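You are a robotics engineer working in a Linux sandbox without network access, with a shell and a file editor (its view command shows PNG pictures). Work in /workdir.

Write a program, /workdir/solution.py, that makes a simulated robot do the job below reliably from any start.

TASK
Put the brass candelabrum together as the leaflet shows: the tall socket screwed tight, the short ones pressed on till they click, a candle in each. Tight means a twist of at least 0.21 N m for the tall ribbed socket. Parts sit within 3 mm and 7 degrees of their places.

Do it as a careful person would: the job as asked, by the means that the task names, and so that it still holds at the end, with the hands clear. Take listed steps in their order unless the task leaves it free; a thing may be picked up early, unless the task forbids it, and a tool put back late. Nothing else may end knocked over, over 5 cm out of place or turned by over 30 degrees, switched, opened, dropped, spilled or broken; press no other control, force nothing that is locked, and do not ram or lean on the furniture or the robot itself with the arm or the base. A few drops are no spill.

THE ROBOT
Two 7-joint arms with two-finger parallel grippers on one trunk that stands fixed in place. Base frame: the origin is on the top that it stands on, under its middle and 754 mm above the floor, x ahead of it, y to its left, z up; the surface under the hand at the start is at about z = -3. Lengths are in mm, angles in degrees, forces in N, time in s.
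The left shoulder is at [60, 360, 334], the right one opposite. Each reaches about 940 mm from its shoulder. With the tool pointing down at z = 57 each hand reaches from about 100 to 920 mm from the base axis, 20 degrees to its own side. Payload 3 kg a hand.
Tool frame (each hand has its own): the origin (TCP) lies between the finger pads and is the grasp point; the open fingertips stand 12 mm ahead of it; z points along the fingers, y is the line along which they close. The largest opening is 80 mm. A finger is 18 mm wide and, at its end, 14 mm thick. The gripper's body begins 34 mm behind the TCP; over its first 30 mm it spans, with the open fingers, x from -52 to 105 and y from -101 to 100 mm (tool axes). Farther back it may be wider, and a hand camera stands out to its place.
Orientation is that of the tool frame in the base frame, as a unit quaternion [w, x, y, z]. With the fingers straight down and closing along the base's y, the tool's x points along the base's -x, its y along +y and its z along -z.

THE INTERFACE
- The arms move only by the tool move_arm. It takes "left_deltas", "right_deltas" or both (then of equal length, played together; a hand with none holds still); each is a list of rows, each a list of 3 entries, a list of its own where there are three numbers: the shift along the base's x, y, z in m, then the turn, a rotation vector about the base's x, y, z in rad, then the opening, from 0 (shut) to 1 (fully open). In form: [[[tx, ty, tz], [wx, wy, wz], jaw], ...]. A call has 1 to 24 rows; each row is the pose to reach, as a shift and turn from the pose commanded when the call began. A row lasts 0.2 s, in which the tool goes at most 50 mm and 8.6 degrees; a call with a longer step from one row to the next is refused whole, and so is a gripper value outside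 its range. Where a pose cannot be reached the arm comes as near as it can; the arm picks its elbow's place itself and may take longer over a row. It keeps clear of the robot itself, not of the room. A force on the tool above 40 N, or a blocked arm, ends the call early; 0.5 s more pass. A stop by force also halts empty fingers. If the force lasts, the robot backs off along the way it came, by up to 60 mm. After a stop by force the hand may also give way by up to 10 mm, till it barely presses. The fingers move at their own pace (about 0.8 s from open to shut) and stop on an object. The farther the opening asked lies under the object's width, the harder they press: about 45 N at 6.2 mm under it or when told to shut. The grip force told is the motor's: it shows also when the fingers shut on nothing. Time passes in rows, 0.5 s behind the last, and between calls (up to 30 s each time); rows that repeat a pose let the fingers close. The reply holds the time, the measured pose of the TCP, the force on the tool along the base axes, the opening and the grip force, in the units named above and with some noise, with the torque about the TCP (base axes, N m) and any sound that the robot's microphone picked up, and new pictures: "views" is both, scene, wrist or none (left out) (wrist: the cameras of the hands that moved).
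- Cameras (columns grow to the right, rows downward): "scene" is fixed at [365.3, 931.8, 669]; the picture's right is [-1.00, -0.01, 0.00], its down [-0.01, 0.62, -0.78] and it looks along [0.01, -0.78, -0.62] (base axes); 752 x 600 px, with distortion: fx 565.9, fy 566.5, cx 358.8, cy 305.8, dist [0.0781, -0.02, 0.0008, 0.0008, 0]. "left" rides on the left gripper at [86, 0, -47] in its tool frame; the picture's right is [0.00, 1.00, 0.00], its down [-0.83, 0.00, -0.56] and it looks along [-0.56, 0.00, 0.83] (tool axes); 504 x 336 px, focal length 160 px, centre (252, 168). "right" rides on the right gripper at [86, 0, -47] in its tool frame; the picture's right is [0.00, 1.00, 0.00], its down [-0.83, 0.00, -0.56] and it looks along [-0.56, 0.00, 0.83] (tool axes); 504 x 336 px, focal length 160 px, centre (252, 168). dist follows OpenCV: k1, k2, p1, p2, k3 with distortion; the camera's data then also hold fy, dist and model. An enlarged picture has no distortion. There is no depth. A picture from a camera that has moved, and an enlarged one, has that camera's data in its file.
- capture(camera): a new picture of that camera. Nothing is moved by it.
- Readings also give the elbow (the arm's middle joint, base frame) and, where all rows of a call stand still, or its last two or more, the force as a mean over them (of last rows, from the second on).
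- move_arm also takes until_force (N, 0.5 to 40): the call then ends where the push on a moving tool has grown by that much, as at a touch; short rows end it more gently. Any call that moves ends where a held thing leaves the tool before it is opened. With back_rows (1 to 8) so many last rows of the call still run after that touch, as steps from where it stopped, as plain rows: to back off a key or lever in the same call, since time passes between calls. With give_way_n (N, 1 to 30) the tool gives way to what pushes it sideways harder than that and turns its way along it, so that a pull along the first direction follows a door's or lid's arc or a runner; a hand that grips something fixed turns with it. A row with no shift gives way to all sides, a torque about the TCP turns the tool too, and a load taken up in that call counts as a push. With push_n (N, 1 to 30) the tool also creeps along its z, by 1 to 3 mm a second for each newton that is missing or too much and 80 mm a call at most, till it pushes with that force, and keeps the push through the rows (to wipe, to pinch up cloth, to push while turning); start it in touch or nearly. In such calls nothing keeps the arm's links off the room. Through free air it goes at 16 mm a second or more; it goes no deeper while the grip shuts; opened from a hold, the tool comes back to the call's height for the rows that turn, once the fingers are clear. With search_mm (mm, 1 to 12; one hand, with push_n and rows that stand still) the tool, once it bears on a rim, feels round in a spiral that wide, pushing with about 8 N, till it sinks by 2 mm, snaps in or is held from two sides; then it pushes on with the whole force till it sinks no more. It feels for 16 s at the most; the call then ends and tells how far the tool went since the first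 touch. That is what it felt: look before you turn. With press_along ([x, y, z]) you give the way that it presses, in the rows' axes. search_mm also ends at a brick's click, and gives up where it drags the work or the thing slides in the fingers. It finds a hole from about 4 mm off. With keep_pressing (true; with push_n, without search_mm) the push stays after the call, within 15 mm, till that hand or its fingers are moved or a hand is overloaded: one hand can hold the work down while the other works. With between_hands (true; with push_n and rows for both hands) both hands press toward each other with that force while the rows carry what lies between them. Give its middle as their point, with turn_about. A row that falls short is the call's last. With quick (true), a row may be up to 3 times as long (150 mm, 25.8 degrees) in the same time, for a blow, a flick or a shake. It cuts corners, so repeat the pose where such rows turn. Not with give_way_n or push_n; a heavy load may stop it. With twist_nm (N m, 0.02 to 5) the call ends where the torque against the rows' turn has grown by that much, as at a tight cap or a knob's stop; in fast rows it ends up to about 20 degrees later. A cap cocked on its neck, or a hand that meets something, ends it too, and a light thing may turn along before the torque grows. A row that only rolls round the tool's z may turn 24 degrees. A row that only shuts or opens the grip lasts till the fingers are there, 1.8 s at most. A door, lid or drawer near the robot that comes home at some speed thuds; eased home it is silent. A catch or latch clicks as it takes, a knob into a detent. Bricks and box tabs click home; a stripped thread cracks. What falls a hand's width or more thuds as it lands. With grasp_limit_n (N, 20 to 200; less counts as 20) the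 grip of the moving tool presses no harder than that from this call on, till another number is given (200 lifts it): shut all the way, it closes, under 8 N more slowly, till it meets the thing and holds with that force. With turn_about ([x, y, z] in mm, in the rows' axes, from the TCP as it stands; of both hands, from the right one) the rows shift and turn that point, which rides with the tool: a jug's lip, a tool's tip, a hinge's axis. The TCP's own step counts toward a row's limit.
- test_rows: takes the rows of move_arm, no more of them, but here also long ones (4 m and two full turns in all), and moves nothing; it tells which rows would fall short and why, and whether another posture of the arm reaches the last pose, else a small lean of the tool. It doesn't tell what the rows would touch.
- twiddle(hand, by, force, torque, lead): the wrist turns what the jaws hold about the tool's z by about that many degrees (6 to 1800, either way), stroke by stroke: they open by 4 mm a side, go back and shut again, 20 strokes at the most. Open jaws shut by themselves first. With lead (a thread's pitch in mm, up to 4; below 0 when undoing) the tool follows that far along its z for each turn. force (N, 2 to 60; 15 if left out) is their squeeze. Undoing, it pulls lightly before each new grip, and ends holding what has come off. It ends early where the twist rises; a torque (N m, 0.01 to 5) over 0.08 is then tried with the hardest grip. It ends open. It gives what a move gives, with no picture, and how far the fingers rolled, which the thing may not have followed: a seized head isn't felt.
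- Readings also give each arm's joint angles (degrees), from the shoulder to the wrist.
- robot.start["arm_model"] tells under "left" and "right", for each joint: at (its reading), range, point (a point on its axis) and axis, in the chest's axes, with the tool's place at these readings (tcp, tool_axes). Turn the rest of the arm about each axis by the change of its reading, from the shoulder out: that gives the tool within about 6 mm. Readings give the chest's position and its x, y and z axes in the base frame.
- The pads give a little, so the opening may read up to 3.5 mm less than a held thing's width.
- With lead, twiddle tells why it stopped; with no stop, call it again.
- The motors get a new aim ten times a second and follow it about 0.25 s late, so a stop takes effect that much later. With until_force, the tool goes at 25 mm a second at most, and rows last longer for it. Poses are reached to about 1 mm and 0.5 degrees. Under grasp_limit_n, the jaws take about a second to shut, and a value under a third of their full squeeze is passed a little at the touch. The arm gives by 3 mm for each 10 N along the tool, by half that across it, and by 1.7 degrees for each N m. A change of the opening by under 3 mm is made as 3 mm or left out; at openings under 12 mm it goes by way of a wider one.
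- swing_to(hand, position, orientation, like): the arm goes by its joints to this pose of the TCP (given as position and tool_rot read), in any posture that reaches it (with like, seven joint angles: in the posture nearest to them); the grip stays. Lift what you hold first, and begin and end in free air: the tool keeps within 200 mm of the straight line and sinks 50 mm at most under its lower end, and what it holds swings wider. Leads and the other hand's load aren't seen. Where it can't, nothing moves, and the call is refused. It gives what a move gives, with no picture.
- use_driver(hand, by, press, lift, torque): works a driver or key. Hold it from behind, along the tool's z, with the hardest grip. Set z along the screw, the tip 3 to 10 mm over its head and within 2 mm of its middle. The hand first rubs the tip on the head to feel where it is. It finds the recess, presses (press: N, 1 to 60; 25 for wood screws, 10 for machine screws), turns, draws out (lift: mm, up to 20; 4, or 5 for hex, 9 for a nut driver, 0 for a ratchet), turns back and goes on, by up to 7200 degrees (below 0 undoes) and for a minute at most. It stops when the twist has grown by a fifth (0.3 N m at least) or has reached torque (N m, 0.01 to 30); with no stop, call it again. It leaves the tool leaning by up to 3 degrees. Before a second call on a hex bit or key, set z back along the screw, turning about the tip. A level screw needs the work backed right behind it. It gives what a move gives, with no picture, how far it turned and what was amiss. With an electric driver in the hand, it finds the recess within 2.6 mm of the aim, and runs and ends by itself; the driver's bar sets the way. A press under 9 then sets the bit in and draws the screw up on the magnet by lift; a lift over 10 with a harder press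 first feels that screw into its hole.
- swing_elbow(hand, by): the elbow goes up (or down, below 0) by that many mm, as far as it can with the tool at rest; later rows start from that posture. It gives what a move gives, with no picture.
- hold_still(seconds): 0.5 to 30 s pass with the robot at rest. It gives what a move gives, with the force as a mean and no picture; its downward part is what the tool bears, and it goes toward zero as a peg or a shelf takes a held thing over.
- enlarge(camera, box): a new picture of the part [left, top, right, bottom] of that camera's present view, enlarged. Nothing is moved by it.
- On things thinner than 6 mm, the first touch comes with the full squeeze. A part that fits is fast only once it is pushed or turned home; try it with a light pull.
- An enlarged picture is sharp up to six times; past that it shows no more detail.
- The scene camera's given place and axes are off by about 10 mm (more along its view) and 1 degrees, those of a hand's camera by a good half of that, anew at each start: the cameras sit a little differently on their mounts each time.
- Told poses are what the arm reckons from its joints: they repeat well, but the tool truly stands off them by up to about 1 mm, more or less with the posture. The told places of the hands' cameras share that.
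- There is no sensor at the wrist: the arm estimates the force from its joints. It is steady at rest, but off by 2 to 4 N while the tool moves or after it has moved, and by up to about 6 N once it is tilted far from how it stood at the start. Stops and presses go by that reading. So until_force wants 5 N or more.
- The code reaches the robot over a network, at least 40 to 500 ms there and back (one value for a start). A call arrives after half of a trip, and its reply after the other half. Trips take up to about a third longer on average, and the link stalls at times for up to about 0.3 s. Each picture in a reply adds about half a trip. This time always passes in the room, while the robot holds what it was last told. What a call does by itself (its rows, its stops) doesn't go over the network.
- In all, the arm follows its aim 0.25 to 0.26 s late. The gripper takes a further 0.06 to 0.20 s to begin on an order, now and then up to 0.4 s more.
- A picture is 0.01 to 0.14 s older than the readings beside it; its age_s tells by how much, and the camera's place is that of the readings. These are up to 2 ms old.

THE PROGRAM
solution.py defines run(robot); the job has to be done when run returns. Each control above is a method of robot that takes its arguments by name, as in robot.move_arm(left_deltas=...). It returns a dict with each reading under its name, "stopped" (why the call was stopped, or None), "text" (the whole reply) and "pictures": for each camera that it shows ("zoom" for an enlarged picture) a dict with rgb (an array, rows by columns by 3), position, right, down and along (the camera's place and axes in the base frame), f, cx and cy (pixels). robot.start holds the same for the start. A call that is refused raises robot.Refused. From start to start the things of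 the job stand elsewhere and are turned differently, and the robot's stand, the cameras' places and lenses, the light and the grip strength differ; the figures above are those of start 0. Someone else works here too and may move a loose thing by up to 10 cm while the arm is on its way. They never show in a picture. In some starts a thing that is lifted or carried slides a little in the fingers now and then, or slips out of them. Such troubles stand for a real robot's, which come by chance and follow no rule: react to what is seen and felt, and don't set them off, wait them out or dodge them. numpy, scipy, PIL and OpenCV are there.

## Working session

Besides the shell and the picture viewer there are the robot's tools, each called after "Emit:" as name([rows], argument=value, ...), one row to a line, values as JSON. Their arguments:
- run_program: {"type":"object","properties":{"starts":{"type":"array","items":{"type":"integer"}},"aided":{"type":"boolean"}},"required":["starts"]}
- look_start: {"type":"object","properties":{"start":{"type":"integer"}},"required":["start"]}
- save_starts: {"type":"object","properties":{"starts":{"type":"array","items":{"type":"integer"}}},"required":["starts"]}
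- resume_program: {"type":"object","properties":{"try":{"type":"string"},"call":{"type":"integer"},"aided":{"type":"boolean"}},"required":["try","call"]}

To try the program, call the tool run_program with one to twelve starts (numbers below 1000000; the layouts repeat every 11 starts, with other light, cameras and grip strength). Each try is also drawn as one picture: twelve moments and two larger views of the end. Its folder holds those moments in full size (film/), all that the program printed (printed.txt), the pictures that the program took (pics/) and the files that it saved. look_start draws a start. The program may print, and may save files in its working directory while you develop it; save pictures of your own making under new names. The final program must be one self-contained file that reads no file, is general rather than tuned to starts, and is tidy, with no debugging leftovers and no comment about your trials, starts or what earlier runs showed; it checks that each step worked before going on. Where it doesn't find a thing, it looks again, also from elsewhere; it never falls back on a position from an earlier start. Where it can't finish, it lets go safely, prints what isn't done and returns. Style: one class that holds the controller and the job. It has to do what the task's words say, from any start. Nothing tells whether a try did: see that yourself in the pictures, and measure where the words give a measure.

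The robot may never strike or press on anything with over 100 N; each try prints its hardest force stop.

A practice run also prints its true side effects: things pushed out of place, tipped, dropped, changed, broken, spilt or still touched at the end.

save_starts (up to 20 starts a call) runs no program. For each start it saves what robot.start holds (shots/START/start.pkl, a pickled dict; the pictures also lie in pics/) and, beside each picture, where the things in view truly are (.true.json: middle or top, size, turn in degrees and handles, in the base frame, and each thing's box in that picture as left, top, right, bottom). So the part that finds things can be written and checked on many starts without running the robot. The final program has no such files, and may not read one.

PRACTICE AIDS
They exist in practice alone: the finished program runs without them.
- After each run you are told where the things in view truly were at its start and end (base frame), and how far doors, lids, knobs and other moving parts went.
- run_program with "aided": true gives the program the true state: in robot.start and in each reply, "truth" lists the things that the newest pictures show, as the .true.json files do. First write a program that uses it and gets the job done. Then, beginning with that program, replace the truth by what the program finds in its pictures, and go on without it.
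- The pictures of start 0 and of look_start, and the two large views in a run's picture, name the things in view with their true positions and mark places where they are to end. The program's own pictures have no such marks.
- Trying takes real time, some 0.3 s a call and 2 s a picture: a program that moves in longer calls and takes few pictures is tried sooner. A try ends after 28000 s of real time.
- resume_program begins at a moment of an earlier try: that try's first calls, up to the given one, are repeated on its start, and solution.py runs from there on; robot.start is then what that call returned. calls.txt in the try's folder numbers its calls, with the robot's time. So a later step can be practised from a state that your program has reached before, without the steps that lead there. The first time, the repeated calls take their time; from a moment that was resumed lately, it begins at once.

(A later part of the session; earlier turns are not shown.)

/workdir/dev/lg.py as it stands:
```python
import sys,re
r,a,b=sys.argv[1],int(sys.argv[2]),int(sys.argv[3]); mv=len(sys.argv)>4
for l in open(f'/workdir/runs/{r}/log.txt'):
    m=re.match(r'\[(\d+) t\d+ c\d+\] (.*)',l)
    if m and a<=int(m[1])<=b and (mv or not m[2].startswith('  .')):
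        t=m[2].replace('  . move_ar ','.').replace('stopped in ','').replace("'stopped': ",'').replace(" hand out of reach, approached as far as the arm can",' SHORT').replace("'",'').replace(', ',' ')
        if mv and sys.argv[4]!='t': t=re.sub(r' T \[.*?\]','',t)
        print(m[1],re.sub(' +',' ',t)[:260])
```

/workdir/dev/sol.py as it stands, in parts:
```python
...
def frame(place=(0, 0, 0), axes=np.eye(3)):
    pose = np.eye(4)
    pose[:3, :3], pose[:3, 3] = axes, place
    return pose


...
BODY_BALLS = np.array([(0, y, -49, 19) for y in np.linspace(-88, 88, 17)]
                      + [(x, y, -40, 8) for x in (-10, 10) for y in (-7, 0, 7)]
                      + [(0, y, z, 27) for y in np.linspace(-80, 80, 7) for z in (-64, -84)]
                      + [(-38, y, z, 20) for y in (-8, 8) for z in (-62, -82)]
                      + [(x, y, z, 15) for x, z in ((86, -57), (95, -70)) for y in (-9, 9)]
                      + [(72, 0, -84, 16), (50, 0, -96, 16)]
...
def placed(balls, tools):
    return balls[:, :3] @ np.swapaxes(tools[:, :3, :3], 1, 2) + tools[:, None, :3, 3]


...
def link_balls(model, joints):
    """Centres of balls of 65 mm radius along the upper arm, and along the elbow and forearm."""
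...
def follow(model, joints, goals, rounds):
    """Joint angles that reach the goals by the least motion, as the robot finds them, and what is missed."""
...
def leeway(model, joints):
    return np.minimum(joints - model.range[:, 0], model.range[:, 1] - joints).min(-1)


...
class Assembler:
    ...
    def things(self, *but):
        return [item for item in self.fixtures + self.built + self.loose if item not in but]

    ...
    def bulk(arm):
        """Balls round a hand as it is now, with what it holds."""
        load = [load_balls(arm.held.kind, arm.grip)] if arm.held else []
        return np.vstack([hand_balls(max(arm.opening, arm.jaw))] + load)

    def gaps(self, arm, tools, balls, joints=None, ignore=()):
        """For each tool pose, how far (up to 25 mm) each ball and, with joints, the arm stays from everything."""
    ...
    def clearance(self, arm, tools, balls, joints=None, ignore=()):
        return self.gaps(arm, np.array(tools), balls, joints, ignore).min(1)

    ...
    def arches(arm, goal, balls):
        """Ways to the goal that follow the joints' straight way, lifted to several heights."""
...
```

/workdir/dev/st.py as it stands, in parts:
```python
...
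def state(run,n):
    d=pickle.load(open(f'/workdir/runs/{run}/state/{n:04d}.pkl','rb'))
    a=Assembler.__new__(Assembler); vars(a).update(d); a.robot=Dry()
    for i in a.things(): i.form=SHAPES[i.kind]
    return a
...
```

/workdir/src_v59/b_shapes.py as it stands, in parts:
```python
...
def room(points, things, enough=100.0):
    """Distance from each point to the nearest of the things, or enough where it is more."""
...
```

```bash
cd /workdir && python3 dev/lg.py 059_start59 1640 1800 m | grep -v 'identify' | cut -c1-200 | head -120
```

```text
1640 .r 6 [-121.9 -236.8 208.6] F [-1.9 -1.7 -0.1] o 29.2 0.2 [116 -9 19 152 14 91 6] 
1642 .r 3 [-149.6 -252.9 207.7] F [-2.9 -2.5 -0.5] o 29.2 0.2 [118 -8 21 151 17 90 9] 
1645 .r 6 [-94.1 -221.0 208.9] F [-2.2 -2.6 -0.9] o 29.2 0.0 [113 -10 18 153 10 91 3] 
1647 .r 3 [-122.1 -236.4 208.8] F [-2.6 -2.2 0.0] o 29.2 0.1 [115 -9 20 152 14 91 6] 
1647 doubt [ 14. -472. 2.53] 0.58
1649 .r 7 [-248.5 -87.0 207.3] F [-1.1 -2.8 0.1] o 29.2 0.0 [124 22 19 112 -11 103 -1] 
1651 .r 3 [-264.9 -114.8 208.0] F [-1.9 -2.5 -0.7] o 29.2 0.1 [125 22 21 112 -8 103 2] 
1654 .r 6 [-231.9 -59.2 207.4] F [-2.2 -1.7 -1.0] o 29.2 0.1 [122 23 19 110 -14 103 -4] 
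1656 .r 3 [-248.9 -86.8 207.4] F [-2.4 -3.7 0.8] o 29.2 0.1 [123 23 21 112 -11 103 -1] 
1656 doubt [ -13. -223. 2.53] 0.57
1658 .r 8 [-115.2 -217.7 303.4] F [-1.6 -0.8 -0.3] o 29.2 0.0 [134 -43 17 159 -5 88 -34] 
1660 .r 3 [-115.2 -248.9 303.9] F [-1.6 -2.0 0.6] o 29.2 0.0 [138 -46 19 160 -2 91 -31] 
1663 .r 6 [-114.8 -185.5 303.7] F [-0.4 -1.7 0.1] o 29.2 0.2 [131 -39 15 157 -9 85 -36] 
1665 .r 3 [-115.5 -218.0 302.8] F [-1.0 -2.2 1.4] o 29.2 0.0 [135 -43 17 159 -5 87 -33] 
1665 doubt [ 44. -217. 2.53] 0.54
1666  . swing_e r 0 {by: 200} [-115.5 -218.1 302.7] F [-1.9 -2.1 1.4] o 29.2 0.1 [145 -42 8 159 -10 88 -28] {right SHORT: row 1}
1668 .r 5 [-93.6 -171.9 185.5] F [-1.4 -2.3 -0.8] o 29.2 0.0 [133 -7 17 155 -24 82 -18] 
1670 .r 3 [-94.0 -204.5 185.8] F [-2.8 -1.8 -0.7] o 29.2 0.1 [135 -9 20 157 -19 83 -16] 
1673 .r 6 [-93.7 -139.5 185.6] F [-2.3 -2.5 -0.6] o 29.2 0.1 [129 -4 16 152 -28 82 -19] 
1675 .r 3 [-93.9 -171.6 185.6] F [-2.6 -2.4 -0.6] o 29.2 0.1 [130 -7 19 155 -24 82 -18] 
1675 doubt [ 23. -172. 2.53] 0.53
1677 .r 5 [-160.9 -96.0 208.2] F [-2.2 -4.4 -0.9] o 29.2 0.0 [128 11 9 128 -12 96 -8] 
1679 .r 3 [-176.8 -124.3 208.1] F [-2.1 -1.3 0.8] o 29.2 0.1 [129 10 12 129 -9 96 -5] 
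1682 .r 6 [-145.1 -67.9 208.2] F [-2.0 -2.0 1.3] o 29.2 0.1 [124 12 9 126 -14 96 -10] 
1684 .r 3 [-160.7 -96.5 208.8] F [-2.3 -2.8 1.0] o 29.2 0.1 [126 10 11 128 -12 96 -7] 
1684 doubt [ 74. -232. 2.53] 0.52
1686 .r 7 [-162.3 89.9 199.3] F [-2.4 -0.8 0.9] o 29.2 0.0 [126 24 5 111 -40 90 -32] 
1694 .r 5 [-124.7 -46.3 200.0] F [-1.9 -1.2 -0.9] o 29.2 0.1 [129 -4 13 151 -53 71 -32] 
1702 .r 7 {until_force: 12} [-124.8 -45.7 224.5] F [-0.9 -2.5 -0.5] o 29.2 0.0 [129 -8 14 150 -50 73 -36] 
1704 .r 7 {until_force: 12} [-125.3 -45.8 250.0] F [-3.0 -0.4 0.4] o 29.2 0.1 [129 -11 14 150 -49 75 -40] 
1706 .r 7 {until_force: 12} [-124.9 -46.2 275.2] F [-1.2 -2.2 -1.6] o 29.2 0.1 [132 -14 11 149 -48 78 -42] 
1708 .r 7 {until_force: 12} [-125.3 -46.0 300.0] F [-1.3 -2.2 0.0] o 29.2 0.0 [132 -17 12 148 -47 80 -46] 
1710 .r 7 {until_force: 12} [-142.7 -45.4 317.4] F [-1.8 -1.9 -0.1] o 29.2 0.2 [132 -16 13 144 -45 83 -47] 
1712 .r 7 {until_force: 12} [-142.4 -45.8 341.8] F [-2.1 -1.5 -0.2] o 29.2 0.1 [132 -19 14 143 -44 85 -50] 
1714 .r 7 {until_force: 12} [-142.6 -46.0 367.2] F [-2.4 -0.5 -1.6] o 29.2 0.1 [132 -21 14 141 -44 88 -52] 
1714 TROUBLE the right arm finds no way out
1714 ===== trouble
1715 .r 3 [-156.8 -53.9 378.9] F [-1.9 0.1 -0.9] o 29.2 0.0 [134 -20 14 139 -43 90 -52] 
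1717 .r 11 [-182.6 -22.3 156.9] F [-0.3 -0.9 0.9] o 29.2 0.0 [122 -2 4 150 -3 37 -21] 
1725 .r 24 [-254.8 18.5 165.9] F [-0.7 -3.1 1.4] o 29.2 0.1 [ 123 12 8 128 -8 55 -187] 
1726 .r 1 [-256.7 20.2 167.2] F [-0.5 -2.0 1.0] o 29.2 0.0 [ 122 12 10 127 -8 55 -193] 
1734 .r 24 [-227.5 -88.0 176.7] F [-1.0 -1.5 2.4] o 29.2 0.1 [131 -7 10 152 -21 42 2] 
1735 .r 13 [-209.2 -160.8 167.4] F [-0.1 -1.2 0.7] o 29.2 0.0 [124 -20 26 168 -13 31 100] 
1743 .r 6 [-208.5 24.9 170.1] F [0.1 -1.3 0.1] o 29.2 0.1 [110 1 16 146 -29 30 91] 
1745 .r 3 [-236.8 40.0 170.1] F [0.4 -1.7 2.3] o 29.2 0.0 [111 6 17 140 -30 33 93] 
1748 .r 6 [-180.4 9.5 170.0] F [-1.2 -1.3 0.8] o 29.2 0.1 [108 -3 17 151 -28 28 88] 
1750 .r 3 [-208.5 24.2 169.9] F [-1.1 -1.7 0.0] o 29.2 0.0 [108 1 18 146 -29 30 91] 
1750 doubt [-202.6 35. 2.08] 0.57
1752 .r 24 [-224.9 50.9 165.3] F [-1.5 -1.7 1.4] o 29.2 0.1 [ 99 8 26 138 -15 33 -96] 
1753 .r 1 [-226.1 52.1 165.1] F [-1.8 -1.2 0.0] o 29.2 0.1 [ 98 8 27 138 -15 34 -102] 
1755 .r 3 [-198.0 36.6 164.7] F [-0.9 -0.9 0.6] o 29.2 0.0 [ 96 3 27 144 -12 31 -106] 
1758 .r 6 [-244.0 61.9 191.0] F [-0.4 -2.5 0.4] o 29.2 0.1 [ 98 8 29 134 -13 39 -103] 
1760 .r 3 [-225.5 52.2 164.5] F [-0.3 -2.9 1.6] o 29.2 0.1 [ 102 8 23 138 -15 33 -103] 
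1760 doubt [-202.6 92. 2.08] 0.54
1762 .r 13 [-200.5 -148.0 175.5] F [-1.6 -1.7 1.0] o 29.2 0.0 [ 113 -14 30 157 6 51 -193] 
1764 .r 3 [-184.6 -119.6 175.1] F [-0.3 -2.3 0.6] o 29.2 0.1 [ 110 -13 28 156 3 50 -196] 
1767 .r 6 [-215.9 -176.7 175.8] F [-0.9 -0.8 0.9] o 29.2 0.1 [ 116 -16 33 157 9 52 -191] 
1769 .r 3 [-200.4 -147.9 175.0] F [-1.2 -2.3 0.8] o 29.2 0.1 [ 113 -14 30 157 6 51 -194] 
1769 doubt [ -85.6 -214. 2.53] 0.50
1771 .r 9 [-206.2 -60.0 171.1] F [-0.9 -1.5 -0.6] o 29.2 0.0 [ 101 -4 27 147 14 48 -152] 
1773 .r 3 [-173.7 -60.5 171.1] F [-1.1 -1.5 0.9] o 29.2 0.1 [ 100 -7 26 151 15 49 -156] 
1776 .r 6 [-238.8 -60.7 171.5] F [-0.2 -1.3 1.6] o 29.2 0.1 [ 102 0 30 144 13 48 -147] 
1778 .r 3 [-205.8 -59.3 170.9] F [-1.7 -3.5 0.3] o 29.2 0.0 [ 100 -4 29 147 14 48 -152] 
1778 doubt [-205.6 -73. 2.08] 0.46
1780 .r 7 {until_force: 12} [-205.9 -59.4 195.9] F [-0.3 -3.1 0.8] o 29.2 0.1 [ 100 -7 28 146 16 53 -152] 
1782 .r 7 {until_force: 12} [-205.5 -59.0 220.9] F [-1.3 -2.6 1.1] o 29.2 0.0 [ 105 -10 23 145 15 57 -152] 
1784 .r 7 {until_force: 12} [-223.6 -59.4 238.4] F [-1.4 -1.9 0.8] o 29.2 0.1 [ 105 -10 24 142 15 60 -150] 
1786 .r 7 {until_force: 12} [-223.5 -59.3 263.3] F [-1.4 0.0 0.2] o 29.2 0.0 [ 105 -13 24 140 16 64 -150] 
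1788 .r 7 {until_force: 12} [-223.7 -59.6 288.6] F [-0.5 -2.2 0.9] o 29.2 0.0 [ 105 -15 24 138 16 68 -150] 
1790 .r 7 {until_force: 12} [-241.3 -59.5 306.0] F [-1.8 -0.6 0.5] o 29.2 0.2 [ 106 -14 24 135 16 70 -148] 
1792 .r 7 {until_force: 12} [-241.2 -59.5 331.0] F [-1.0 0.1 1.6] o 29.2 0.1 [ 105 -16 24 133 16 74 -148] 
1792 TROUBLE the right arm finds no way out
1792 ===== trouble
1793 .r 3 [-241.6 -54.4 350.7] F [-1.1 -1.3 0.1] o 29.2 0.1 [ 105 -16 24 130 16 77 -148] 
1795 .r 9 [-153.0 -39.9 162.4] F [0.3 -1.2 1.6] o 29.2 0.1 [ 104 -4 22 149 -6 48 -199] 
```

```bash
cd /workdir && python3 dev/lg.py 059_start57 136 175 m | cut -c1-250 | head -50; echo; python3 dev/lg.py 059_start62 622 646 m | cut -c1-220
```

```text
136 .r 6 {until_force: 12} [225.9 -8.2 192.7] F [-1.3 0.3 -5.5] o 32.0 37.5 [ 27 -17 40 156 17 38 -129] 
138 .r 3 [226.4 -40.5 193.1] F [-0.7 0.6 -2.4] o 32.0 38.2 [ 30 -22 36 161 21 39 -134] 
141 .r 7 [225.6 23.7 217.1] F [-1.1 0.7 -1.0] o 32.0 38.2 [ 27 -15 41 150 14 42 -125] 
143 .r 4 [226.3 -8.0 192.2] F [-2.5 2.7 -3.3] o 32.0 37.6 [ 28 -16 39 156 17 38 -128] 
145 grip [0.66 0.61 0.45] [-0.57 -0.3 -1.18 0.01 -0.12 0.09]
145 aim 0.74 [ 0.28 -0.3 0.27]
145 aim 0.83 [ 0.33 -0.2 0.13]
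146 .r 2 [225.9 -7.7 186.9] F [0.0 0.7 -3.6] o 32.0 38.1 [ 28 -16 39 157 16 36 -128] 
147 .r 5 [227.5 -7.9 182.4] F [-0.7 -0.6 -3.6] o 32.0 37.8 [ 28 -15 39 157 16 35 -129] 
147 off [ 0.63 0.07 42.9 0.5 0.2 0.15]
148 .r 22 {until_force: 7} [226.3 -7.4 150.3] F [-0.9 0.8 -5.7] o 32.0 37.9 [ 26 -8 41 158 11 29 -124] {row 18 (right hand): touch}
148 end [-0.57 0.57 10.8 0.16 -0.03 -0.19]
149 .r 4 {search_mm: 4 push_n: 8 press_along: [0 0 -1]} [226.3 -8.0 131.3] F [0.3 2.3 -1.7] o 32.0 38.2 [ 24 -4 42 158 5 24 -120] {row 4 (right hand): it sank and bears again or is held from two sides the right tool went since the first touch: [-0.2 
150 .r 24 {push_n: 8 press_along: [0 0 -1]} [226.0 -7.8 131.6] F [0.1 1.6 -2.7] o 32.0 37.7 [ 24 -4 42 158 6 24 -120] {row 3 (right hand): the force on the tool passed its limit at 74 N (the readings are from after the stop)}
151 .r 3 [226.0 -7.8 131.6] F [-0.5 0.8 0.0] o 41.0 0.2 [ 24 -4 42 158 6 24 -120] 
152 .r 8 [225.6 -7.6 191.1] F [-0.8 0.2 -2.3] o 41.0 0.0 [ 29 -16 38 157 16 37 -128] 
154 .r 3 [226.4 -39.7 190.8] F [1.6 1.4 0.4] o 41.0 0.0 [ 32 -21 35 162 20 38 -133] 
157 .r 6 [225.1 24.6 191.5] F [-0.6 1.4 0.4] o 41.0 0.0 [ 28 -11 40 152 11 37 -122] 
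159 .r 3 [226.0 -8.0 190.9] F [-1.6 -0.2 -0.6] o 41.0 0.0 [ 30 -16 37 157 16 37 -128] 
159 check arm 0.71 [ 0.07 0.19 -0.05 -0.02 -0.21 -0.56]
159 ===== arm
159 plan arm right 9.2 [375.17 270.09 15.36] z [ 0. -0. -1.] x [ 0.5 0.87 -0. ] lean 0 to [225.71 -7.49 126.07] [0. 0. 1.]
161 .r 14 [331.3 294.9 98.7] F [-0.9 0.4 3.1] o 41.0 0.1 [ 47 48 26 87 -25 50 -159] 
163 .r 6 {until_force: 12} [375.4 270.4 53.8] F [-1.3 2.1 -0.8] o 41.0 0.0 [ 43 52 24 87 -26 47 -163] 
164 refit [-0.62 0.36 0.57 0.07 -0.01 -0.1 ]
165 .r 1 [375.3 270.5 54.1] F [-1.3 2.1 -0.8] o 41.0 0.0 [ 43 52 24 87 -26 47 -163] 
166 .r 10 {until_force: 8} [373.4 270.8 16.1] F [0.3 -1.4 0.1] o 41.0 0.2 [ 45 56 23 85 -28 45 -162] 
167 .r 3 [373.6 270.7 16.2] F [-0.5 -2.1 1.1] o 32.0 38.3 [ 45 56 23 85 -28 45 -162] 
168 .r 3 [373.5 270.3 36.1] F [-1.1 1.9 -3.7] o 32.0 37.6 [ 44 54 24 86 -28 46 -162] 
168 bring 10.2 [224.89 -6.95 136.84] [ 0. -0. -1.] [ 0.75 0.66 -0. ]
169  . swing_e r 0 {by: 200} [373.7 270.5 36.3] F [-1.2 1.2 -3.5] o 32.0 38.3 [ 48 53 19 86 -22 45 -164] {right SHORT: row 1}
171 .r 11 [191.2 30.3 237.8] F [1.3 1.2 -5.2] o 32.0 38.4 [ 47 -17 25 151 10 45 -157] 
173 .r 6 {until_force: 12} [224.8 -7.3 193.2] F [1.4 1.2 -2.9] o 32.0 37.7 [ 45 -14 22 157 8 37 -162] 
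175 .r 4 [246.0 -31.1 217.8] F [-0.5 1.8 -3.2] o 32.0 37.9 [ 44 -20 18 158 8 42 -167] 

622 .l 3 [180.4 458.5 39.3] F [-0.3 -1.3 -1.4] o 42.3 26.6 [-25 12 -14 166 8 48 -3] 
622 bring 4.6 [381.03 300.09 19.88] [-0.71 0.01 -0.71] [-0.71 -0. 0.71]
624 .l 14 [380.8 250.0 79.1] F [-0.7 0.6 -0.5] o 42.3 26.3 [ 3 20 11 136 7 68 10] 
626 .l 6 {until_force: 12} [380.7 300.9 35.2] F [0.1 -2.0 0.1] o 42.3 27.2 [ 0 26 7 136 3 63 6] 
627 grip [0.91 0.87 0.87] [-0.08 -0.4 -0.45 -0. -0.34 -0. ]
628 .l 3 [381.1 300.6 24.4] F [-0.8 -1.0 0.6] o 42.3 26.8 [ 1 28 7 135 2 62 5] 
629 .l 8 {until_force: 5} [380.9 301.1 19.6] F [-0.5 -1.4 -0.1] o 42.3 26.9 [ 1 29 6 135 2 62 6] {row 8 (left hand): touch}
629 down [ 0.15 0.24 -0.01 0.12 -0.07 -0.01]
630 .l 3 [380.9 301.1 19.6] F [-0.8 -1.5 -0.2] o 51.3 0.0 [ 1 29 6 135 2 62 6] 
631 .l 4 [402.1 300.3 40.9] F [-0.4 0.3 -2.3] o 51.3 0.0 [ 1 27 6 132 2 66 6] 
631 plan pan right 5.4 [378.49 300.55 19.46] z [-0. 0. -1.] x [-0. -1. -0.] lean 0 to [237.54 172.5 125.38] [-0. 0. 1.]
633 .l 17 [429.7 659.9 419.9] F [0.7 -0.9 0.2] o 51.3 0.1 [-22 -16 -15 122 -4 73 4] 
634  . swing_e r 0 {by: 200} [431.0 -659.7 419.6] F [-0.4 0.3 -1.2] o 50.7 0.0 [ -7 -17 -29 122 -8 74 8] {right SHORT: row 1}
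636 .r 24 [657.7 22.9 356.6] F [0.1 1.2 -2.3] o 50.7 0.0 [ 29 30 7 74 -10 77 -16] 
637 .r 21 [428.3 300.1 84.1] F [-0.9 1.0 -0.6] o 50.7 0.0 [ 51 56 14 70 -15 55 -22] 
639 .r 6 {until_force: 12} [378.1 300.9 39.6] F [0.7 0.5 -0.1] o 50.7 0.0 [ 54 57 14 77 -16 49 -18] 
640 refit [ 0.06 0.89 -0.31 -0.01 0.01 0. ]
641 .r 1 [378.9 301.4 39.0] F [0.4 0.6 -0.9] o 50.7 0.1 [ 54 57 14 77 -16 48 -18] 
642 .r 5 {until_force: 8} [378.0 302.1 19.3] F [0.5 0.4 -1.3] o 50.7 0.0 [ 54 59 14 75 -16 48 -18] 
643 .r 3 [378.3 302.2 19.8] F [-0.4 -0.3 -0.9] o 48.6 1.8 [ 54 59 14 75 -16 48 -17] {row 1 (right hand): the force on the tool passed its limit at 40 N (the readings are from after the stop)}
643 TROUBLE row 1 (right hand): the force on the tool passed its limit at 40 N (the readings are from after the stop); the commanded pose is now the measured one
643 ===== trouble
644 .r 3 [378.2 302.1 19.3] F [0.1 0.7 -1.2] o 56.4 0.1 [ 54 59 14 75 -16 48 -17] 
645 .r 3 [377.9 302.8 40.1] F [0.0 2.5 -1.5] o 56.4 0.2 [ 54 57 14 76 -16 50 -17] 
```

```bash
cd /workdir && python3 dev/lg.py 059_start64 858 878 m | cut -c1-220; grep '\. move_ar r' runs/059_start64/log.txt | awk -F'[][ ]' '$2<870' | tail -1 | cut -c1-200; echo; python3 dev/lg.py 059_start56 190 215 m | cut -c1-200; echo;  python3 dev/lg.py 059_start56 655 669 m | cut -c1-200; echo; python3 dev/lg.py 059_start65 297 312 m | cut -c1-200
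```

```text
858  . test {left hand would fall short: "row 17 (row 17: the arm would meet the robots body; short by 15.0 mm and 0.0 degrees; no clear posture reaches the last pose from here; it does with the tool turned by
858 plan short socket left 29.5 [ 60.42 -231.16 15.52] z [-0.22 -0.37 -0.9 ] x [ 0.46 0.77 -0.43] lean 180 to [ 179.13 -145.55 20.14] [0.71 0.71 0. ]
859  . test {left hand would fall short: "row 17 (row 17: the arm would meet the robots body; short by 30.0 mm and 0.0 degrees; no clear posture reaches the last pose from here; it does with the tool turned by
859 plan short socket left 29.6 [ 60.54 -231.09 15.16] z [-0.26 -0.4 -0.88] x [ 0.48 0.74 -0.47] lean 180 to [ 179.13 -145.55 20.14] [0.71 0.71 0. ]
860  . test {left hand would fall short: "row 17 (row 17: the arm would meet the robots body; short by 17.0 mm and 0.0 degrees; no clear posture reaches the last pose from here; it does with the tool turned by
860 plan short socket left 29.6 [ 60.58 -230.93 16.57] z [-0.27 -0.45 -0.85] x [ 0.44 0.73 -0.53] lean 180 to [ 179.13 -145.55 20.14] [0.71 0.71 0. ]
862 .l 24 [518.1 -14.1 358.2] F [1.4 0.6 -3.0] o 55.9 0.1 [ 15 0 20 118 22 51 -46] 
863 .l 19 [125.3 -221.8 83.2] F [-0.8 0.9 -2.7] o 55.9 0.1 [ 41 36 43 131 31 -2 -79] 
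865 .l 6 {until_force: 12} [69.4 -215.2 44.7] F [0.2 1.9 -4.2] o 55.9 0.2 [ 47 43 43 132 31 -11 -78] 
866 refit [ 0.81 0.81 -0.09 0.01 0. 0.39]
867 .l 1 [71.1 -214.8 44.8] F [-0.3 2.2 -0.9] o 55.9 0.1 [ 46 44 44 132 31 -12 -78] 
868 .l 9 {until_force: 8} [61.0 -230.3 16.9] F [1.0 1.9 -3.0] o 55.9 0.0 [ 51 48 40 127 30 -13 -77] 
869 .l 3 [61.1 -230.4 16.8] F [0.7 1.6 -2.7] o 45.6 30.7 [ 51 48 40 127 30 -13 -77] 
870 .l 3 [61.0 -230.5 16.8] F [0.9 1.9 -2.9] o 45.6 31.3 [ 51 48 40 127 29 -13 -76] {row 1 (left hand): the arm was blocked (arm near the other arm)}
870 TROUBLE row 1 (left hand): the arm was blocked (arm near the other arm); the commanded pose is now the measured one
870 ===== trouble
871 .l 3 [61.8 -231.0 27.6] F [-1.3 2.8 -5.5] o 40.0 30.3 [ 47 53 51 118 75 -16 -124] {row 3 (left hand): the arm was blocked (arm near the other arm) the right upper arm leant on something up to 4 N: }
871 TROUBLE row 3 (left hand): the arm was blocked (arm near the other arm); the commanded pose is now the measured one
871 ===== trouble
872 .l 3 [61.5 -231.1 36.4] F [-0.9 2.5 -4.8] o 40.0 29.7 [ 49 50 49 118 77 -14 -124] {left SHORT: row 2 (row 2: the arm would meet the other arm; short by 5.0 mm and 0.0 degrees)}
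873 .l 3 [61.4 -231.0 36.2] F [-1.1 2.8 -4.8] o 40.0 30.7 [ 48 50 49 118 77 -14 -124] {left SHORT: row 1 (row 1: the arm would meet the other arm; short by 7.0 mm and 0.0 degrees)}
873 bring 14.3 [ 194.39 -131.82 27.74] [-0.47 0.22 -0.85] [ 0.77 -0.36 -0.52]
875 .l 7 {until_force: 12} [61.1 -206.2 36.2] F [-0.3 2.3 -5.0] o 40.0 29.3 [ 39 56 58 124 68 -22 -121] 
875 bring 22.1 [223.62 -29.96 27.88] [ 0.22 0.47 -0.85] [-0.36 -0.77 -0.52]
875 bring 23.8 [445.7 521.2 27.96] [-0.47 0.22 -0.85] [ 0.77 -0.36 -0.52]
875 bring 28.8 [445.66 522.11 27.96] [-0.49 -0.18 -0.85] [ 0.8 0.29 -0.52]
875 bring 31.1 [225.1 -28.34 27.88] [-0.49 -0.18 -0.85] [ 0.8 0.29 -0.52]
877 .l 14 [208.2 18.9 88.2] F [-1.5 0.5 -4.4] o 40.0 30.3 [ 31 8 26 153 48 38 -146] 
[693 t1064 c165]   . move_ar r 10  [429.9, -659.9, 420.1] F [0.4, 1.5, -0.4] T [-0.18, 0.19, -0.01] o 0.0 24.3 [-22 -16 -16 122  -4  73   5] 

191 .r 3 [225.0 90.4 187.5] F [-2.1 -0.7 2.1] o 40.9 0.0 [-19 -7 88 145 38 31 -82] 
191 check arm 0.56 [-0.2 0.47 0.4 0.17 -0.29 -0.57]
191 ===== arm
191 plan arm right 9.8 [376.83 395.95 20.16] z [ 0.14 0.22 -0.97] x [-0.54 -0.8 -0.26] lean 15 to [217.61 102.32 130.95] [0. 0. 1.]
193 .r 16 [403.2 345.1 122.7] F [-1.2 0.1 3.4] o 40.9 0.0 [-78 -69 121 75 65 54 -20] 
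195 .r 6 {until_force: 12} [368.5 382.3 79.3] F [-0.9 0.6 1.5] o 40.9 0.1 [-79 -76 123 65 65 53 -13] 
196 refit [ 0.44 0.15 0.51 -0.04 0.02 -0.26]
197 .r 1 [368.1 384.2 80.5] F [-1.1 0.7 1.1] o 40.9 0.0 [-79 -76 123 64 65 53 -12] 
198 .r 16 {until_force: 8} [376.9 396.0 19.8] F [-1.5 -0.3 1.4] o 40.9 0.0 [-86 -85 125 52 66 52 -8] 
199 .r 3 [376.8 396.1 19.9] F [-1.5 -0.3 1.2] o 31.9 44.4 [-86 -85 125 53 66 52 -8] 
200 .r 3 [376.8 395.3 39.9] F [-2.5 -1.5 -3.6] o 31.9 44.1 [-84 -82 124 55 66 53 -9] 
200 bring 9.6 [218.7 102.51 140.57] [-0.22 -0.13 -0.97] [ 0.84 0.48 -0.26]
201  . swing_e r 0 {by: 200} [377.4 395.7 40.0] F [-1.0 -0.1 -2.9] o 31.9 44.4 [-97 -71 154 58 30 42 0] {right SHORT: row 1}
203 .r 7 {until_force: 12} [395.1 395.6 58.1] F [-1.1 -0.9 -3.6] o 31.9 44.1 [-94 -74 143 54 42 48 -4] 
203 bring 10.1 [216.52 102.13 140.57] [ 0.22 0.13 -0.97] [-0.84 -0.48 -0.26]
203 bring 10.3 [218.7 102.51 145.57] [-0.22 -0.13 -0.97] [ 0.84 0.48 -0.26]
203 bring 10.8 [216.52 102.13 145.57] [ 0.22 0.13 -0.97] [-0.84 -0.48 -0.26]
203 TROUBLE there is no way to bring the arm to its place
203 ===== trouble
204 .r 3 [394.7 395.6 77.8] F [-0.2 -0.8 -3.8] o 31.9 43.8 [-93 -72 142 56 42 48 -5] 
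205 .r 3 [394.8 395.8 98.5] F [-1.1 0.4 -2.5] o 31.9 43.9 [-92 -70 141 57 42 50 -5] 
205 bring 8.7 [376.8 396.1 19.9] [ 0.14 0.22 -0.97] [-0.54 -0.8 -0.26]
206 .r 3 [394.7 395.5 117.6] F [-0.6 0.5 -2.5] o 31.9 44.1 [-92 -68 140 58 42 51 -5] 
206 bring 8.7 [376.8 396.1 19.9] [ 0.14 0.22 -0.97] [-0.54 -0.8 -0.26]
207  . swing_e r 0 {by: 200} [395.2 395.6 117.7] F [-0.6 1.3 -1.5] o 31.9 44.3 [-101 -62 159 60 20 46 3] {right SHORT: row 1}
208 .r 3 [394.4 395.7 138.1] F [-1.4 -0.6 -4.5] o 31.9 43.7 [-98 -62 154 60 26 49 1] 
208 bring 8.7 [376.8 396.1 19.9] [ 0.14 0.22 -0.97] [-0.54 -0.8 -0.26]
209 .r 24 {until_force: 7} [394.9 395.4 19.8] F [-1.9 0.5 0.5] o 31.9 43.6 [-95 -79 143 50 43 46 -4] 
210 .r 4 {until_force: 7} [394.9 396.3 19.9] F [-1.8 -1.3 -1.1] o 31.9 44.2 [-95 -80 143 49 43 46 -3] {row 2 (right hand): touch}
211 .r 3 [394.0 395.9 19.7] F [-1.7 0.0 -0.8] o 40.9 0.1 [-95 -79 143 50 43 46 -3] 
212 .r 4 [389.9 389.1 48.8] F [-2.0 -1.1 1.1] o 40.9 0.0 [-92 -74 142 58 44 46 -6] 
213  . swing_e r 0 {by: 200} [390.0 389.3 48.8] F [-3.1 0.9 0.5] o 40.9 0.0 [-99 -69 156 59 27 42 0] {right SHORT: row 1}
215 .r 24 [624.5 -86.7 626.0] F [-0.4 1.7 0.4] o 40.9 0.0 [-65 -36 74 93 6 58 4] 

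655 .l 3 [253.1 40.9 229.1] F [-0.8 -1.4 -0.6] o 38.6 0.1 [ 43 -14 16 148 4 60 -184] 
655 pegs [-0.16 0.03 -0.58 -0. -0. 0.23]
655 pegs [-0.38 0.14 -0.72 -0. 0. -2.67]
655 ===== pan
655 plan pan right 12.9 [314.34 431.71 20.12] z [-0.21 0.37 -0.91] x [ 0.45 -0.78 -0.42] lean 25 to [135.36 159.2 110.95] [-0. 0. 1.]
657 .l 24 [508.7 381.4 347.4] F [-1.8 -1.6 -0.7] o 38.6 0.1 [ 0 -15 -3 132 -1 68 -65] 
658 .l 14 [429.2 659.8 419.6] F [-1.3 -0.2 -0.1] o 38.6 0.0 [-24 -16 -14 122 -4 73 4] 
660 .r 24 [751.7 -23.3 352.8] F [-1.1 1.8 3.6] o 51.7 0.1 [ 16 39 14 61 -6 73 -29] 
661 .r 24 [371.3 432.1 81.4] F [0.4 0.8 0.9] o 51.7 0.0 [ 59 82 20 28 2 57 -61] 
663 .r 6 {until_force: 12} [318.6 425.3 39.0] F [-0.6 -2.0 2.0] o 51.7 0.1 [ 58 72 20 55 3 40 -60] 
664 refit [ 0.74 -0.6 2.31 -0.03 -0.03 -0. ]
665 .r 1 [320.5 423.5 42.8] F [-0.1 0.1 1.2] o 51.7 0.1 [ 58 71 20 56 3 40 -60] 
666 .r 6 {until_force: 8} [314.6 430.3 22.4] F [-1.1 -0.9 2.0] o 51.7 0.1 [ 59 76 20 50 3 41 -60] 
667 .r 3 [314.7 430.1 22.2] F [-2.0 -1.1 1.5] o 42.4 43.8 [ 59 76 20 50 3 41 -60] 
668 .r 3 [315.4 430.5 41.9] F [-0.8 -2.0 1.6] o 42.4 43.6 [ 59 73 20 52 3 42 -60] 
668 bring 3.8 [133.34 158.57 127.23] [ 0.32 0.28 -0.91] [-0.69 -0.59 -0.42]
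668 TROUBLE there is no way to bring the pan to its place
668 ===== trouble
669 .r 3 [314.9 430.6 62.0] F [-0.3 -2.9 2.1] o 42.4 44.1 [ 58 70 20 55 3 42 -59] 

298 .l 3 [282.8 120.3 186.7] F [-1.7 -0.8 0.6] o 44.4 0.1 [ 30 -14 10 156 23 58 -151] 
298 check ball 0.78 [-0.5 0.13 0.32 0.05 0.02 -0. ]
298 ===== pan
298 plan pan right 6.2 [308.48 338.14 19.31] z [ 0. -0. -1.] x [ 0.5 -0.87 0. ] lean 0 to [261.9 118.88 155.45] [0. 0. 1.]
300 .l 24 [477.6 553.1 376.3] F [0.0 -1.0 -0.1] o 44.4 0.1 [-17 -15 -8 128 1 70 -22] 
301 .l 5 [430.0 660.0 419.8] F [-0.1 0.0 -0.6] o 44.4 0.1 [-26 -16 -12 122 -4 73 4] 
303 .r 24 [674.8 1.3 358.6] F [-2.2 -0.5 0.9] o 52.0 0.1 [ 35 29 -3 75 -10 75 -27] 
304 .r 20 [351.7 362.9 85.2] F [-0.3 -0.2 2.0] o 52.0 0.1 [ 59 63 15 57 -15 62 -46] 
306 .r 6 {until_force: 12} [308.6 338.1 38.9] F [0.2 -1.9 1.4] o 52.0 0.1 [ 61 58 13 74 -14 50 -42] 
307 refit [ 0.12 -0.49 -0.62 -0.02 -0.02 -0. ]
308 .r 1 [309.6 337.2 38.9] F [-0.2 -2.7 0.7] o 52.0 0.0 [ 61 58 13 74 -14 50 -43] 
309 .r 6 {until_force: 8} [308.0 337.7 18.0] F [0.1 -1.4 1.9] o 52.0 0.1 [ 61 60 13 73 -15 48 -42] 
310 .r 3 [308.0 337.7 18.2] F [0.0 -1.5 1.8] o 42.4 30.1 [ 61 60 13 73 -15 48 -42] 
311 .r 3 [307.7 337.9 38.1] F [-1.0 -1.4 0.6] o 42.4 29.6 [ 61 58 13 74 -14 50 -42] 
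311 bring 1.2 [261.39 118.57 170.67] [-0. -0. -1.] [ 0.91 -0.41 -0. ]
311 bring 1.2 [261.32 118.72 170.67] [-0. -0. -1.] [ 0.77 -0.64 -0. ]
311 bring 1.2 [261.3 118.88 170.67] [-0. -0. -1.] [ 0.58 -0.81 -0. ]
311 bring 1.2 [261.32 119.03 170.67] [-0. 0. -1.] [ 0.35 -0.94 -0. ]
311 bring 1.2 [261.38 119.18 170.67] [-0. 0. -1.] [ 0.1 -1. -0. ]
311 bring 1.2 [261.47 119.3 170.67] [-0. 0. -1.] [-0.16 -0.99 -0. ]
311 bring 1.2 [261.59 119.4 170.67] [-0. 0. -1.] [-0.41 -0.91 -0. ]
311 bring 1.2 [261.74 119.46 170.67] [-0. 0. -1.] [-0.64 -0.77 -0. ]
311 TROUBLE there is no way to bring the pan to its place
311 ===== trouble
312 .r 3 [307.7 337.7 58.4] F [-0.3 -1.9 0.8] o 42.4 29.8 [ 61 56 14 75 -14 51 -42] 
```

```bash
cd /workdir/dev && cat > u3.py <<'E'
from st import *
for run,n,goalp in (('059_start65',311,(261.39,118.57,170.67+60)),('059_start56',668,(133,158,127+60))):
    a=state(run,n); arm=a.arms[1]; print(run,arm.pose[:3,3],arm.joints)
    balls=a.bulk(arm)
    g=a.gaps(arm,arm.pose[None],balls,arm.joints[None])[0]; print(len(balls),g.argmin(),g.min())
    goal=frame(goalp,np.transpose([(0.91,-0.41,0),np.cross((0,0,-1),(0.91,-0.41,0)),(0,0,-1)])) if n==311 else frame(goalp,np.transpose([(-0.69,-0.59,-0.42),np.cross((0.32,0.28,-0.91),(-0.69,-0.59,-0.42)),(0.32,0.28,-0.91)]))
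    goal[:3,:3]=Rotation.from_matrix(goal[:3,:3]).as_matrix()
    for way in a.arches(arm,goal,balls):
        gg=a.clearance(arm,way,balls)
        joints=[arm.joints[None]]
        for p in way[1:]: joints.append(follow(arm.model,joints[-1],p,3)[0])
        joints=np.vstack(joints); G=a.gaps(arm,way,BODY_BALLS,joints); i,j=np.unravel_index(G.argmin(),G.shape)
        k=gg.argmin(); c=placed(balls,way[k][None])[0]
        th=a.things()+a.arms[0].body; who=min(th,key=lambda t:(room(c,[t],100)-balls[:,3]).min())
        print('top %.0f hand gap %.1f at'%(way[:,2,3].max(),gg.min()),way[k,:3,3],getattr(who,'kind','other arm'),'arm gap %.1f'%G.min(),way[i,:3,3],j-len(BODY_BALLS),'leeway %.0f'%leeway(arm.model,joints).min())
a=state('059_start64',870); arm=a.arms[0]
up,lo=link_balls(arm.model,arm.joints[None]); print(room(lo[0],a.arms[1].body,300)-65, (room(placed(BODY_BALLS,arm.pose[None])[0],a.arms[1].body,300)-BODY_BALLS[:,3]).min())
for t in a.fixtures[:5]: print(t.kind,t.pose[:3,3],(room(lo[0],[t],300)-65).min(),(room(placed(BODY_BALLS,arm.pose[None])[0],[t],300)-BODY_BALLS[:,3]).min())
print(lo[0]); print(link_balls(a.arms[1].model,a.arms[1].joints[None])[0])
E
python3 u3.py; grep -n -A6 '"post"\|"arm base"\|"arm guard"' ../src/b_shapes.py | head -30; grep -E '^\[87[01] ' ../runs/059_start64/log.txt | cut -c1-600
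```

```text
059_start65 [307.7 337.9  38.1] [ 61.   58.   13.1  74.  -14.4  49.7 -42.3]
210 217 10.366582734536678
top 231 hand gap 17.9 at [307.7 337.9  38.1] tray arm gap -9.7 [302.39 324.27 146.8 ] 6 leeway 41
top 231 hand gap 17.9 at [307.7 337.9  38.1] tray arm gap -9.7 [302.39 324.27 146.8 ] 6 leeway 41
top 231 hand gap 17.9 at [307.7 337.9  38.1] tray arm gap -8.9 [299.3  313.02 120.04] 6 leeway 41
top 231 hand gap 17.9 at [307.7 337.9  38.1] tray arm gap -8.9 [299.3  313.02 120.04] 6 leeway 41
top 231 hand gap 17.9 at [307.7 337.9  38.1] tray arm gap -9.3 [307.7  337.9  127.34] 6 leeway 41
top 231 hand gap 17.9 at [307.7 337.9  38.1] tray arm gap -9.3 [307.7  337.9  127.34] 6 leeway 41
top 231 hand gap 17.9 at [307.7 337.9  38.1] tray arm gap -10.1 [302.39 324.27 117.07] 6 leeway 41
top 231 hand gap 17.9 at [307.7 337.9  38.1] tray arm gap -10.1 [302.39 324.27 117.07] 6 leeway 41
top 287 hand gap 17.9 at [307.7 337.9  38.1] tray arm gap -9.3 [307.7  337.9  127.55] 6 leeway 41
top 287 hand gap 17.9 at [307.7 337.9  38.1] tray arm gap -9.3 [307.7  337.9  127.55] 6 leeway 41
top 287 hand gap 17.9 at [307.7 337.9  38.1] tray arm gap -10.3 [302.39 324.27 140.15] 6 leeway 41
top 287 hand gap 17.9 at [307.7 337.9  38.1] tray arm gap -10.3 [302.39 324.27 140.15] 6 leeway 41
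top 357 hand gap 17.9 at [307.7 337.9  38.1] tray arm gap -9.3 [307.7  337.9  127.67] 6 leeway 41
top 357 hand gap 17.9 at [307.7 337.9  38.1] tray arm gap -9.3 [307.7  337.9  127.67] 6 leeway 41
top 357 hand gap 17.9 at [307.7 337.9  38.1] tray arm gap -10.6 [304.06 329.25 123.8 ] 6 leeway 41
top 357 hand gap 17.9 at [307.7 337.9  38.1] tray arm gap -10.6 [304.06 329.25 123.8 ] 6 leeway 41
059_start56 [315.4 430.5  41.9] [ 58.7  73.   20.1  52.5   2.8  41.8 -59.6]
210 209 19.430131549959967
top 187 hand gap -84.6 at [185.53 322.32 152.14] other arm arm gap -97.6 [217.03 388.35 152.33] 6 leeway 26
top 187 hand gap -84.6 at [185.53 322.32 152.14] other arm arm gap -97.6 [217.03 388.35 152.33] 6 leeway 26
top 187 hand gap -84.6 at [185.53 322.32 152.14] other arm arm gap -99.2 [217.03 388.35 152.33] 6 leeway 26
top 187 hand gap -84.6 at [185.53 322.32 152.14] other arm arm gap -99.2 [217.03 388.35 152.33] 6 leeway 26
top 222 hand gap -94.2 at [177.78 297.   221.78] other arm arm gap -94.2 [177.78 297.   221.78] -7 leeway 26
top 222 hand gap -92.3 at [187.51 328.29 222.18] other arm arm gap -92.3 [187.51 328.29 222.18] -5 leeway 26
top 222 hand gap -94.2 at [177.78 297.   221.78] other arm arm gap -94.2 [177.78 297.   221.78] -7 leeway 26
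top 222 hand gap -92.3 at [187.51 328.29 222.18] other arm arm gap -92.3 [187.51 328.29 222.18] -5 leeway 26
top 292 hand gap -103.1 at [173.89 283.52 291.49] other arm arm gap -103.1 [173.89 283.52 291.49] -20 leeway 26
top 292 hand gap -96.6 at [175.85 290.33 278.6 ] other arm arm gap -96.6 [175.85 290.33 278.6 ] -19 leeway 26
top 292 hand gap -103.1 at [173.89 283.52 291.49] other arm arm gap -103.1 [173.89 283.52 291.49] -20 leeway 26
top 292 hand gap -96.6 at [175.85 290.33 278.6 ] other arm arm gap -96.6 [175.85 290.33 278.6 ] -19 leeway 26
top 362 hand gap -50.6 at [185.53 322.32 362.14] other arm arm gap -50.6 [185.53 322.32 362.14] -19 leeway 26
top 362 hand gap -88.0 at [169.89 269.5  311.55] other arm arm gap -88.0 [169.89 269.5  311.55] -39 leeway 26
top 362 hand gap -50.6 at [185.53 322.32 362.14] other arm arm gap -50.6 [185.53 322.32 362.14] -19 leeway 26
top 362 hand gap -88.0 at [169.89 269.5  311.55] other arm arm gap -88.0 [169.89 269.5  311.55] -39 leeway 26
[235.   235.   124.65 124.65 163.57 213.91  82.    67.43  90.04] 77.17440385622893
post [0. 0. 0.] 14.121804967798155 65.99684008947224
arm base [ 60. 360.   0.] 167.233198669297 244.0
arm guard [ 60. 360.   0.] 144.24893728119366 244.0
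arm base [  60. -360.    0.] 91.27454281285193 31.949340557455244
arm guard [  60. -360.    0.] 62.87454281285193 9.5
[[ 152.92  103.36  518.9 ]
 [ 230.94  116.64  476.04]
 [  51.28  -78.58  183.  ]
 [ 118.97  -32.53  320.47]
 [ 157.04   -6.63  397.8 ]
 [ 190.88   16.39  466.54]
 [   7.24 -119.82  218.5 ]
 [  41.08  -96.8   287.23]
 [  84.36  -64.94  348.36]]
[[[  36.   -420.43  334.1 ]
  [  83.82 -299.54  334.1 ]
  [  40.04 -352.11  410.16]
  [  20.17 -344.24  486.23]
  [   0.29 -336.38  562.29]]]
49:    "arm base": shape([(0, 0), (78, 0), (78, 45), (64, 140), (64, 334), (0, 334)],
50-                      boxes=[box((-155, -97, 0), (15, 97, 25)), box((-155, -82, 0), (0, 82, 60))]),
51:    "arm guard": shape([(0, 0), (96, 0), (96, 334), (0, 334)]),
52:    "post": shape([(0, 0), (57, 0), (57, 50), (46, 85), (0, 85)], boxes=[box((-135, -34, 78), (77, 34, 111))],
53-                  rods=[(107 * Z, 900 * Z - 200 * X, 25)]),
54-    "finger": shape(boxes=[box((-9.5, 0, -5.5), (9.5, 15, 12)), box((-10.5, 11, -36), (10.5, 27, -20)),
55-                           box((-10, 3, -32), (10, 12, -7), turn(X, 30)), box((-16, -45, -90), (16, 100, -33))]),
56-    "finger edges": shape(lines=[((8.8, 0.5, -5.5), (8.8, 8.5, -5.5)), ((-8.8, 0.5, -5.4), (-8.8, 7.5, -5.4)),
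57-                                 ((8.8, 9.1, -5.5), (8.8, 9.4, 7.5)), ((8.7, 14.2, -5.5), (8.7, 14.2, 7.5)),
58-                                 ((8, 8.1, -5.5), (-8.8, 8.1, -5.5)), ((8.7, 15.6, -5.6), (9.3, 25.4, -22)),
[870 t1336 c201]   . move_ar l 3  [61.0, -230.5, 16.8] F [0.9, 1.9, -2.9] T [-0.24, 0.07, -0.05] o 45.6 31.3 [ 51  48  40 127  29 -13 -76] {'stopped': 'stopped in row 1 (left hand): the arm was blocked (arm near the other arm)'}
[870 t1336 c201] TROUBLE stopped in row 1 (left hand): the arm was blocked (arm near the other arm); the commanded pose is now the measured one
[870 t1336 c201] ===== trouble
[871 t1340 c201]   . move_ar l 3  [61.8, -231.0, 27.6] F [-1.3, 2.8, -5.5] T [-0.37, -0.07, -0.06] o 40.0 30.3 [  47   53   51  118   75  -16 -124] {'stopped': 'stopped in row 3 (left hand): the arm was blocked (arm near the other arm)', 'the right upper arm leant on something, up to 4 N': ''}
[871 t1340 c201] TROUBLE stopped in row 3 (left hand): the arm was blocked (arm near the other arm); the commanded pose is now the measured one
[871 t1340 c201] ===== trouble
```

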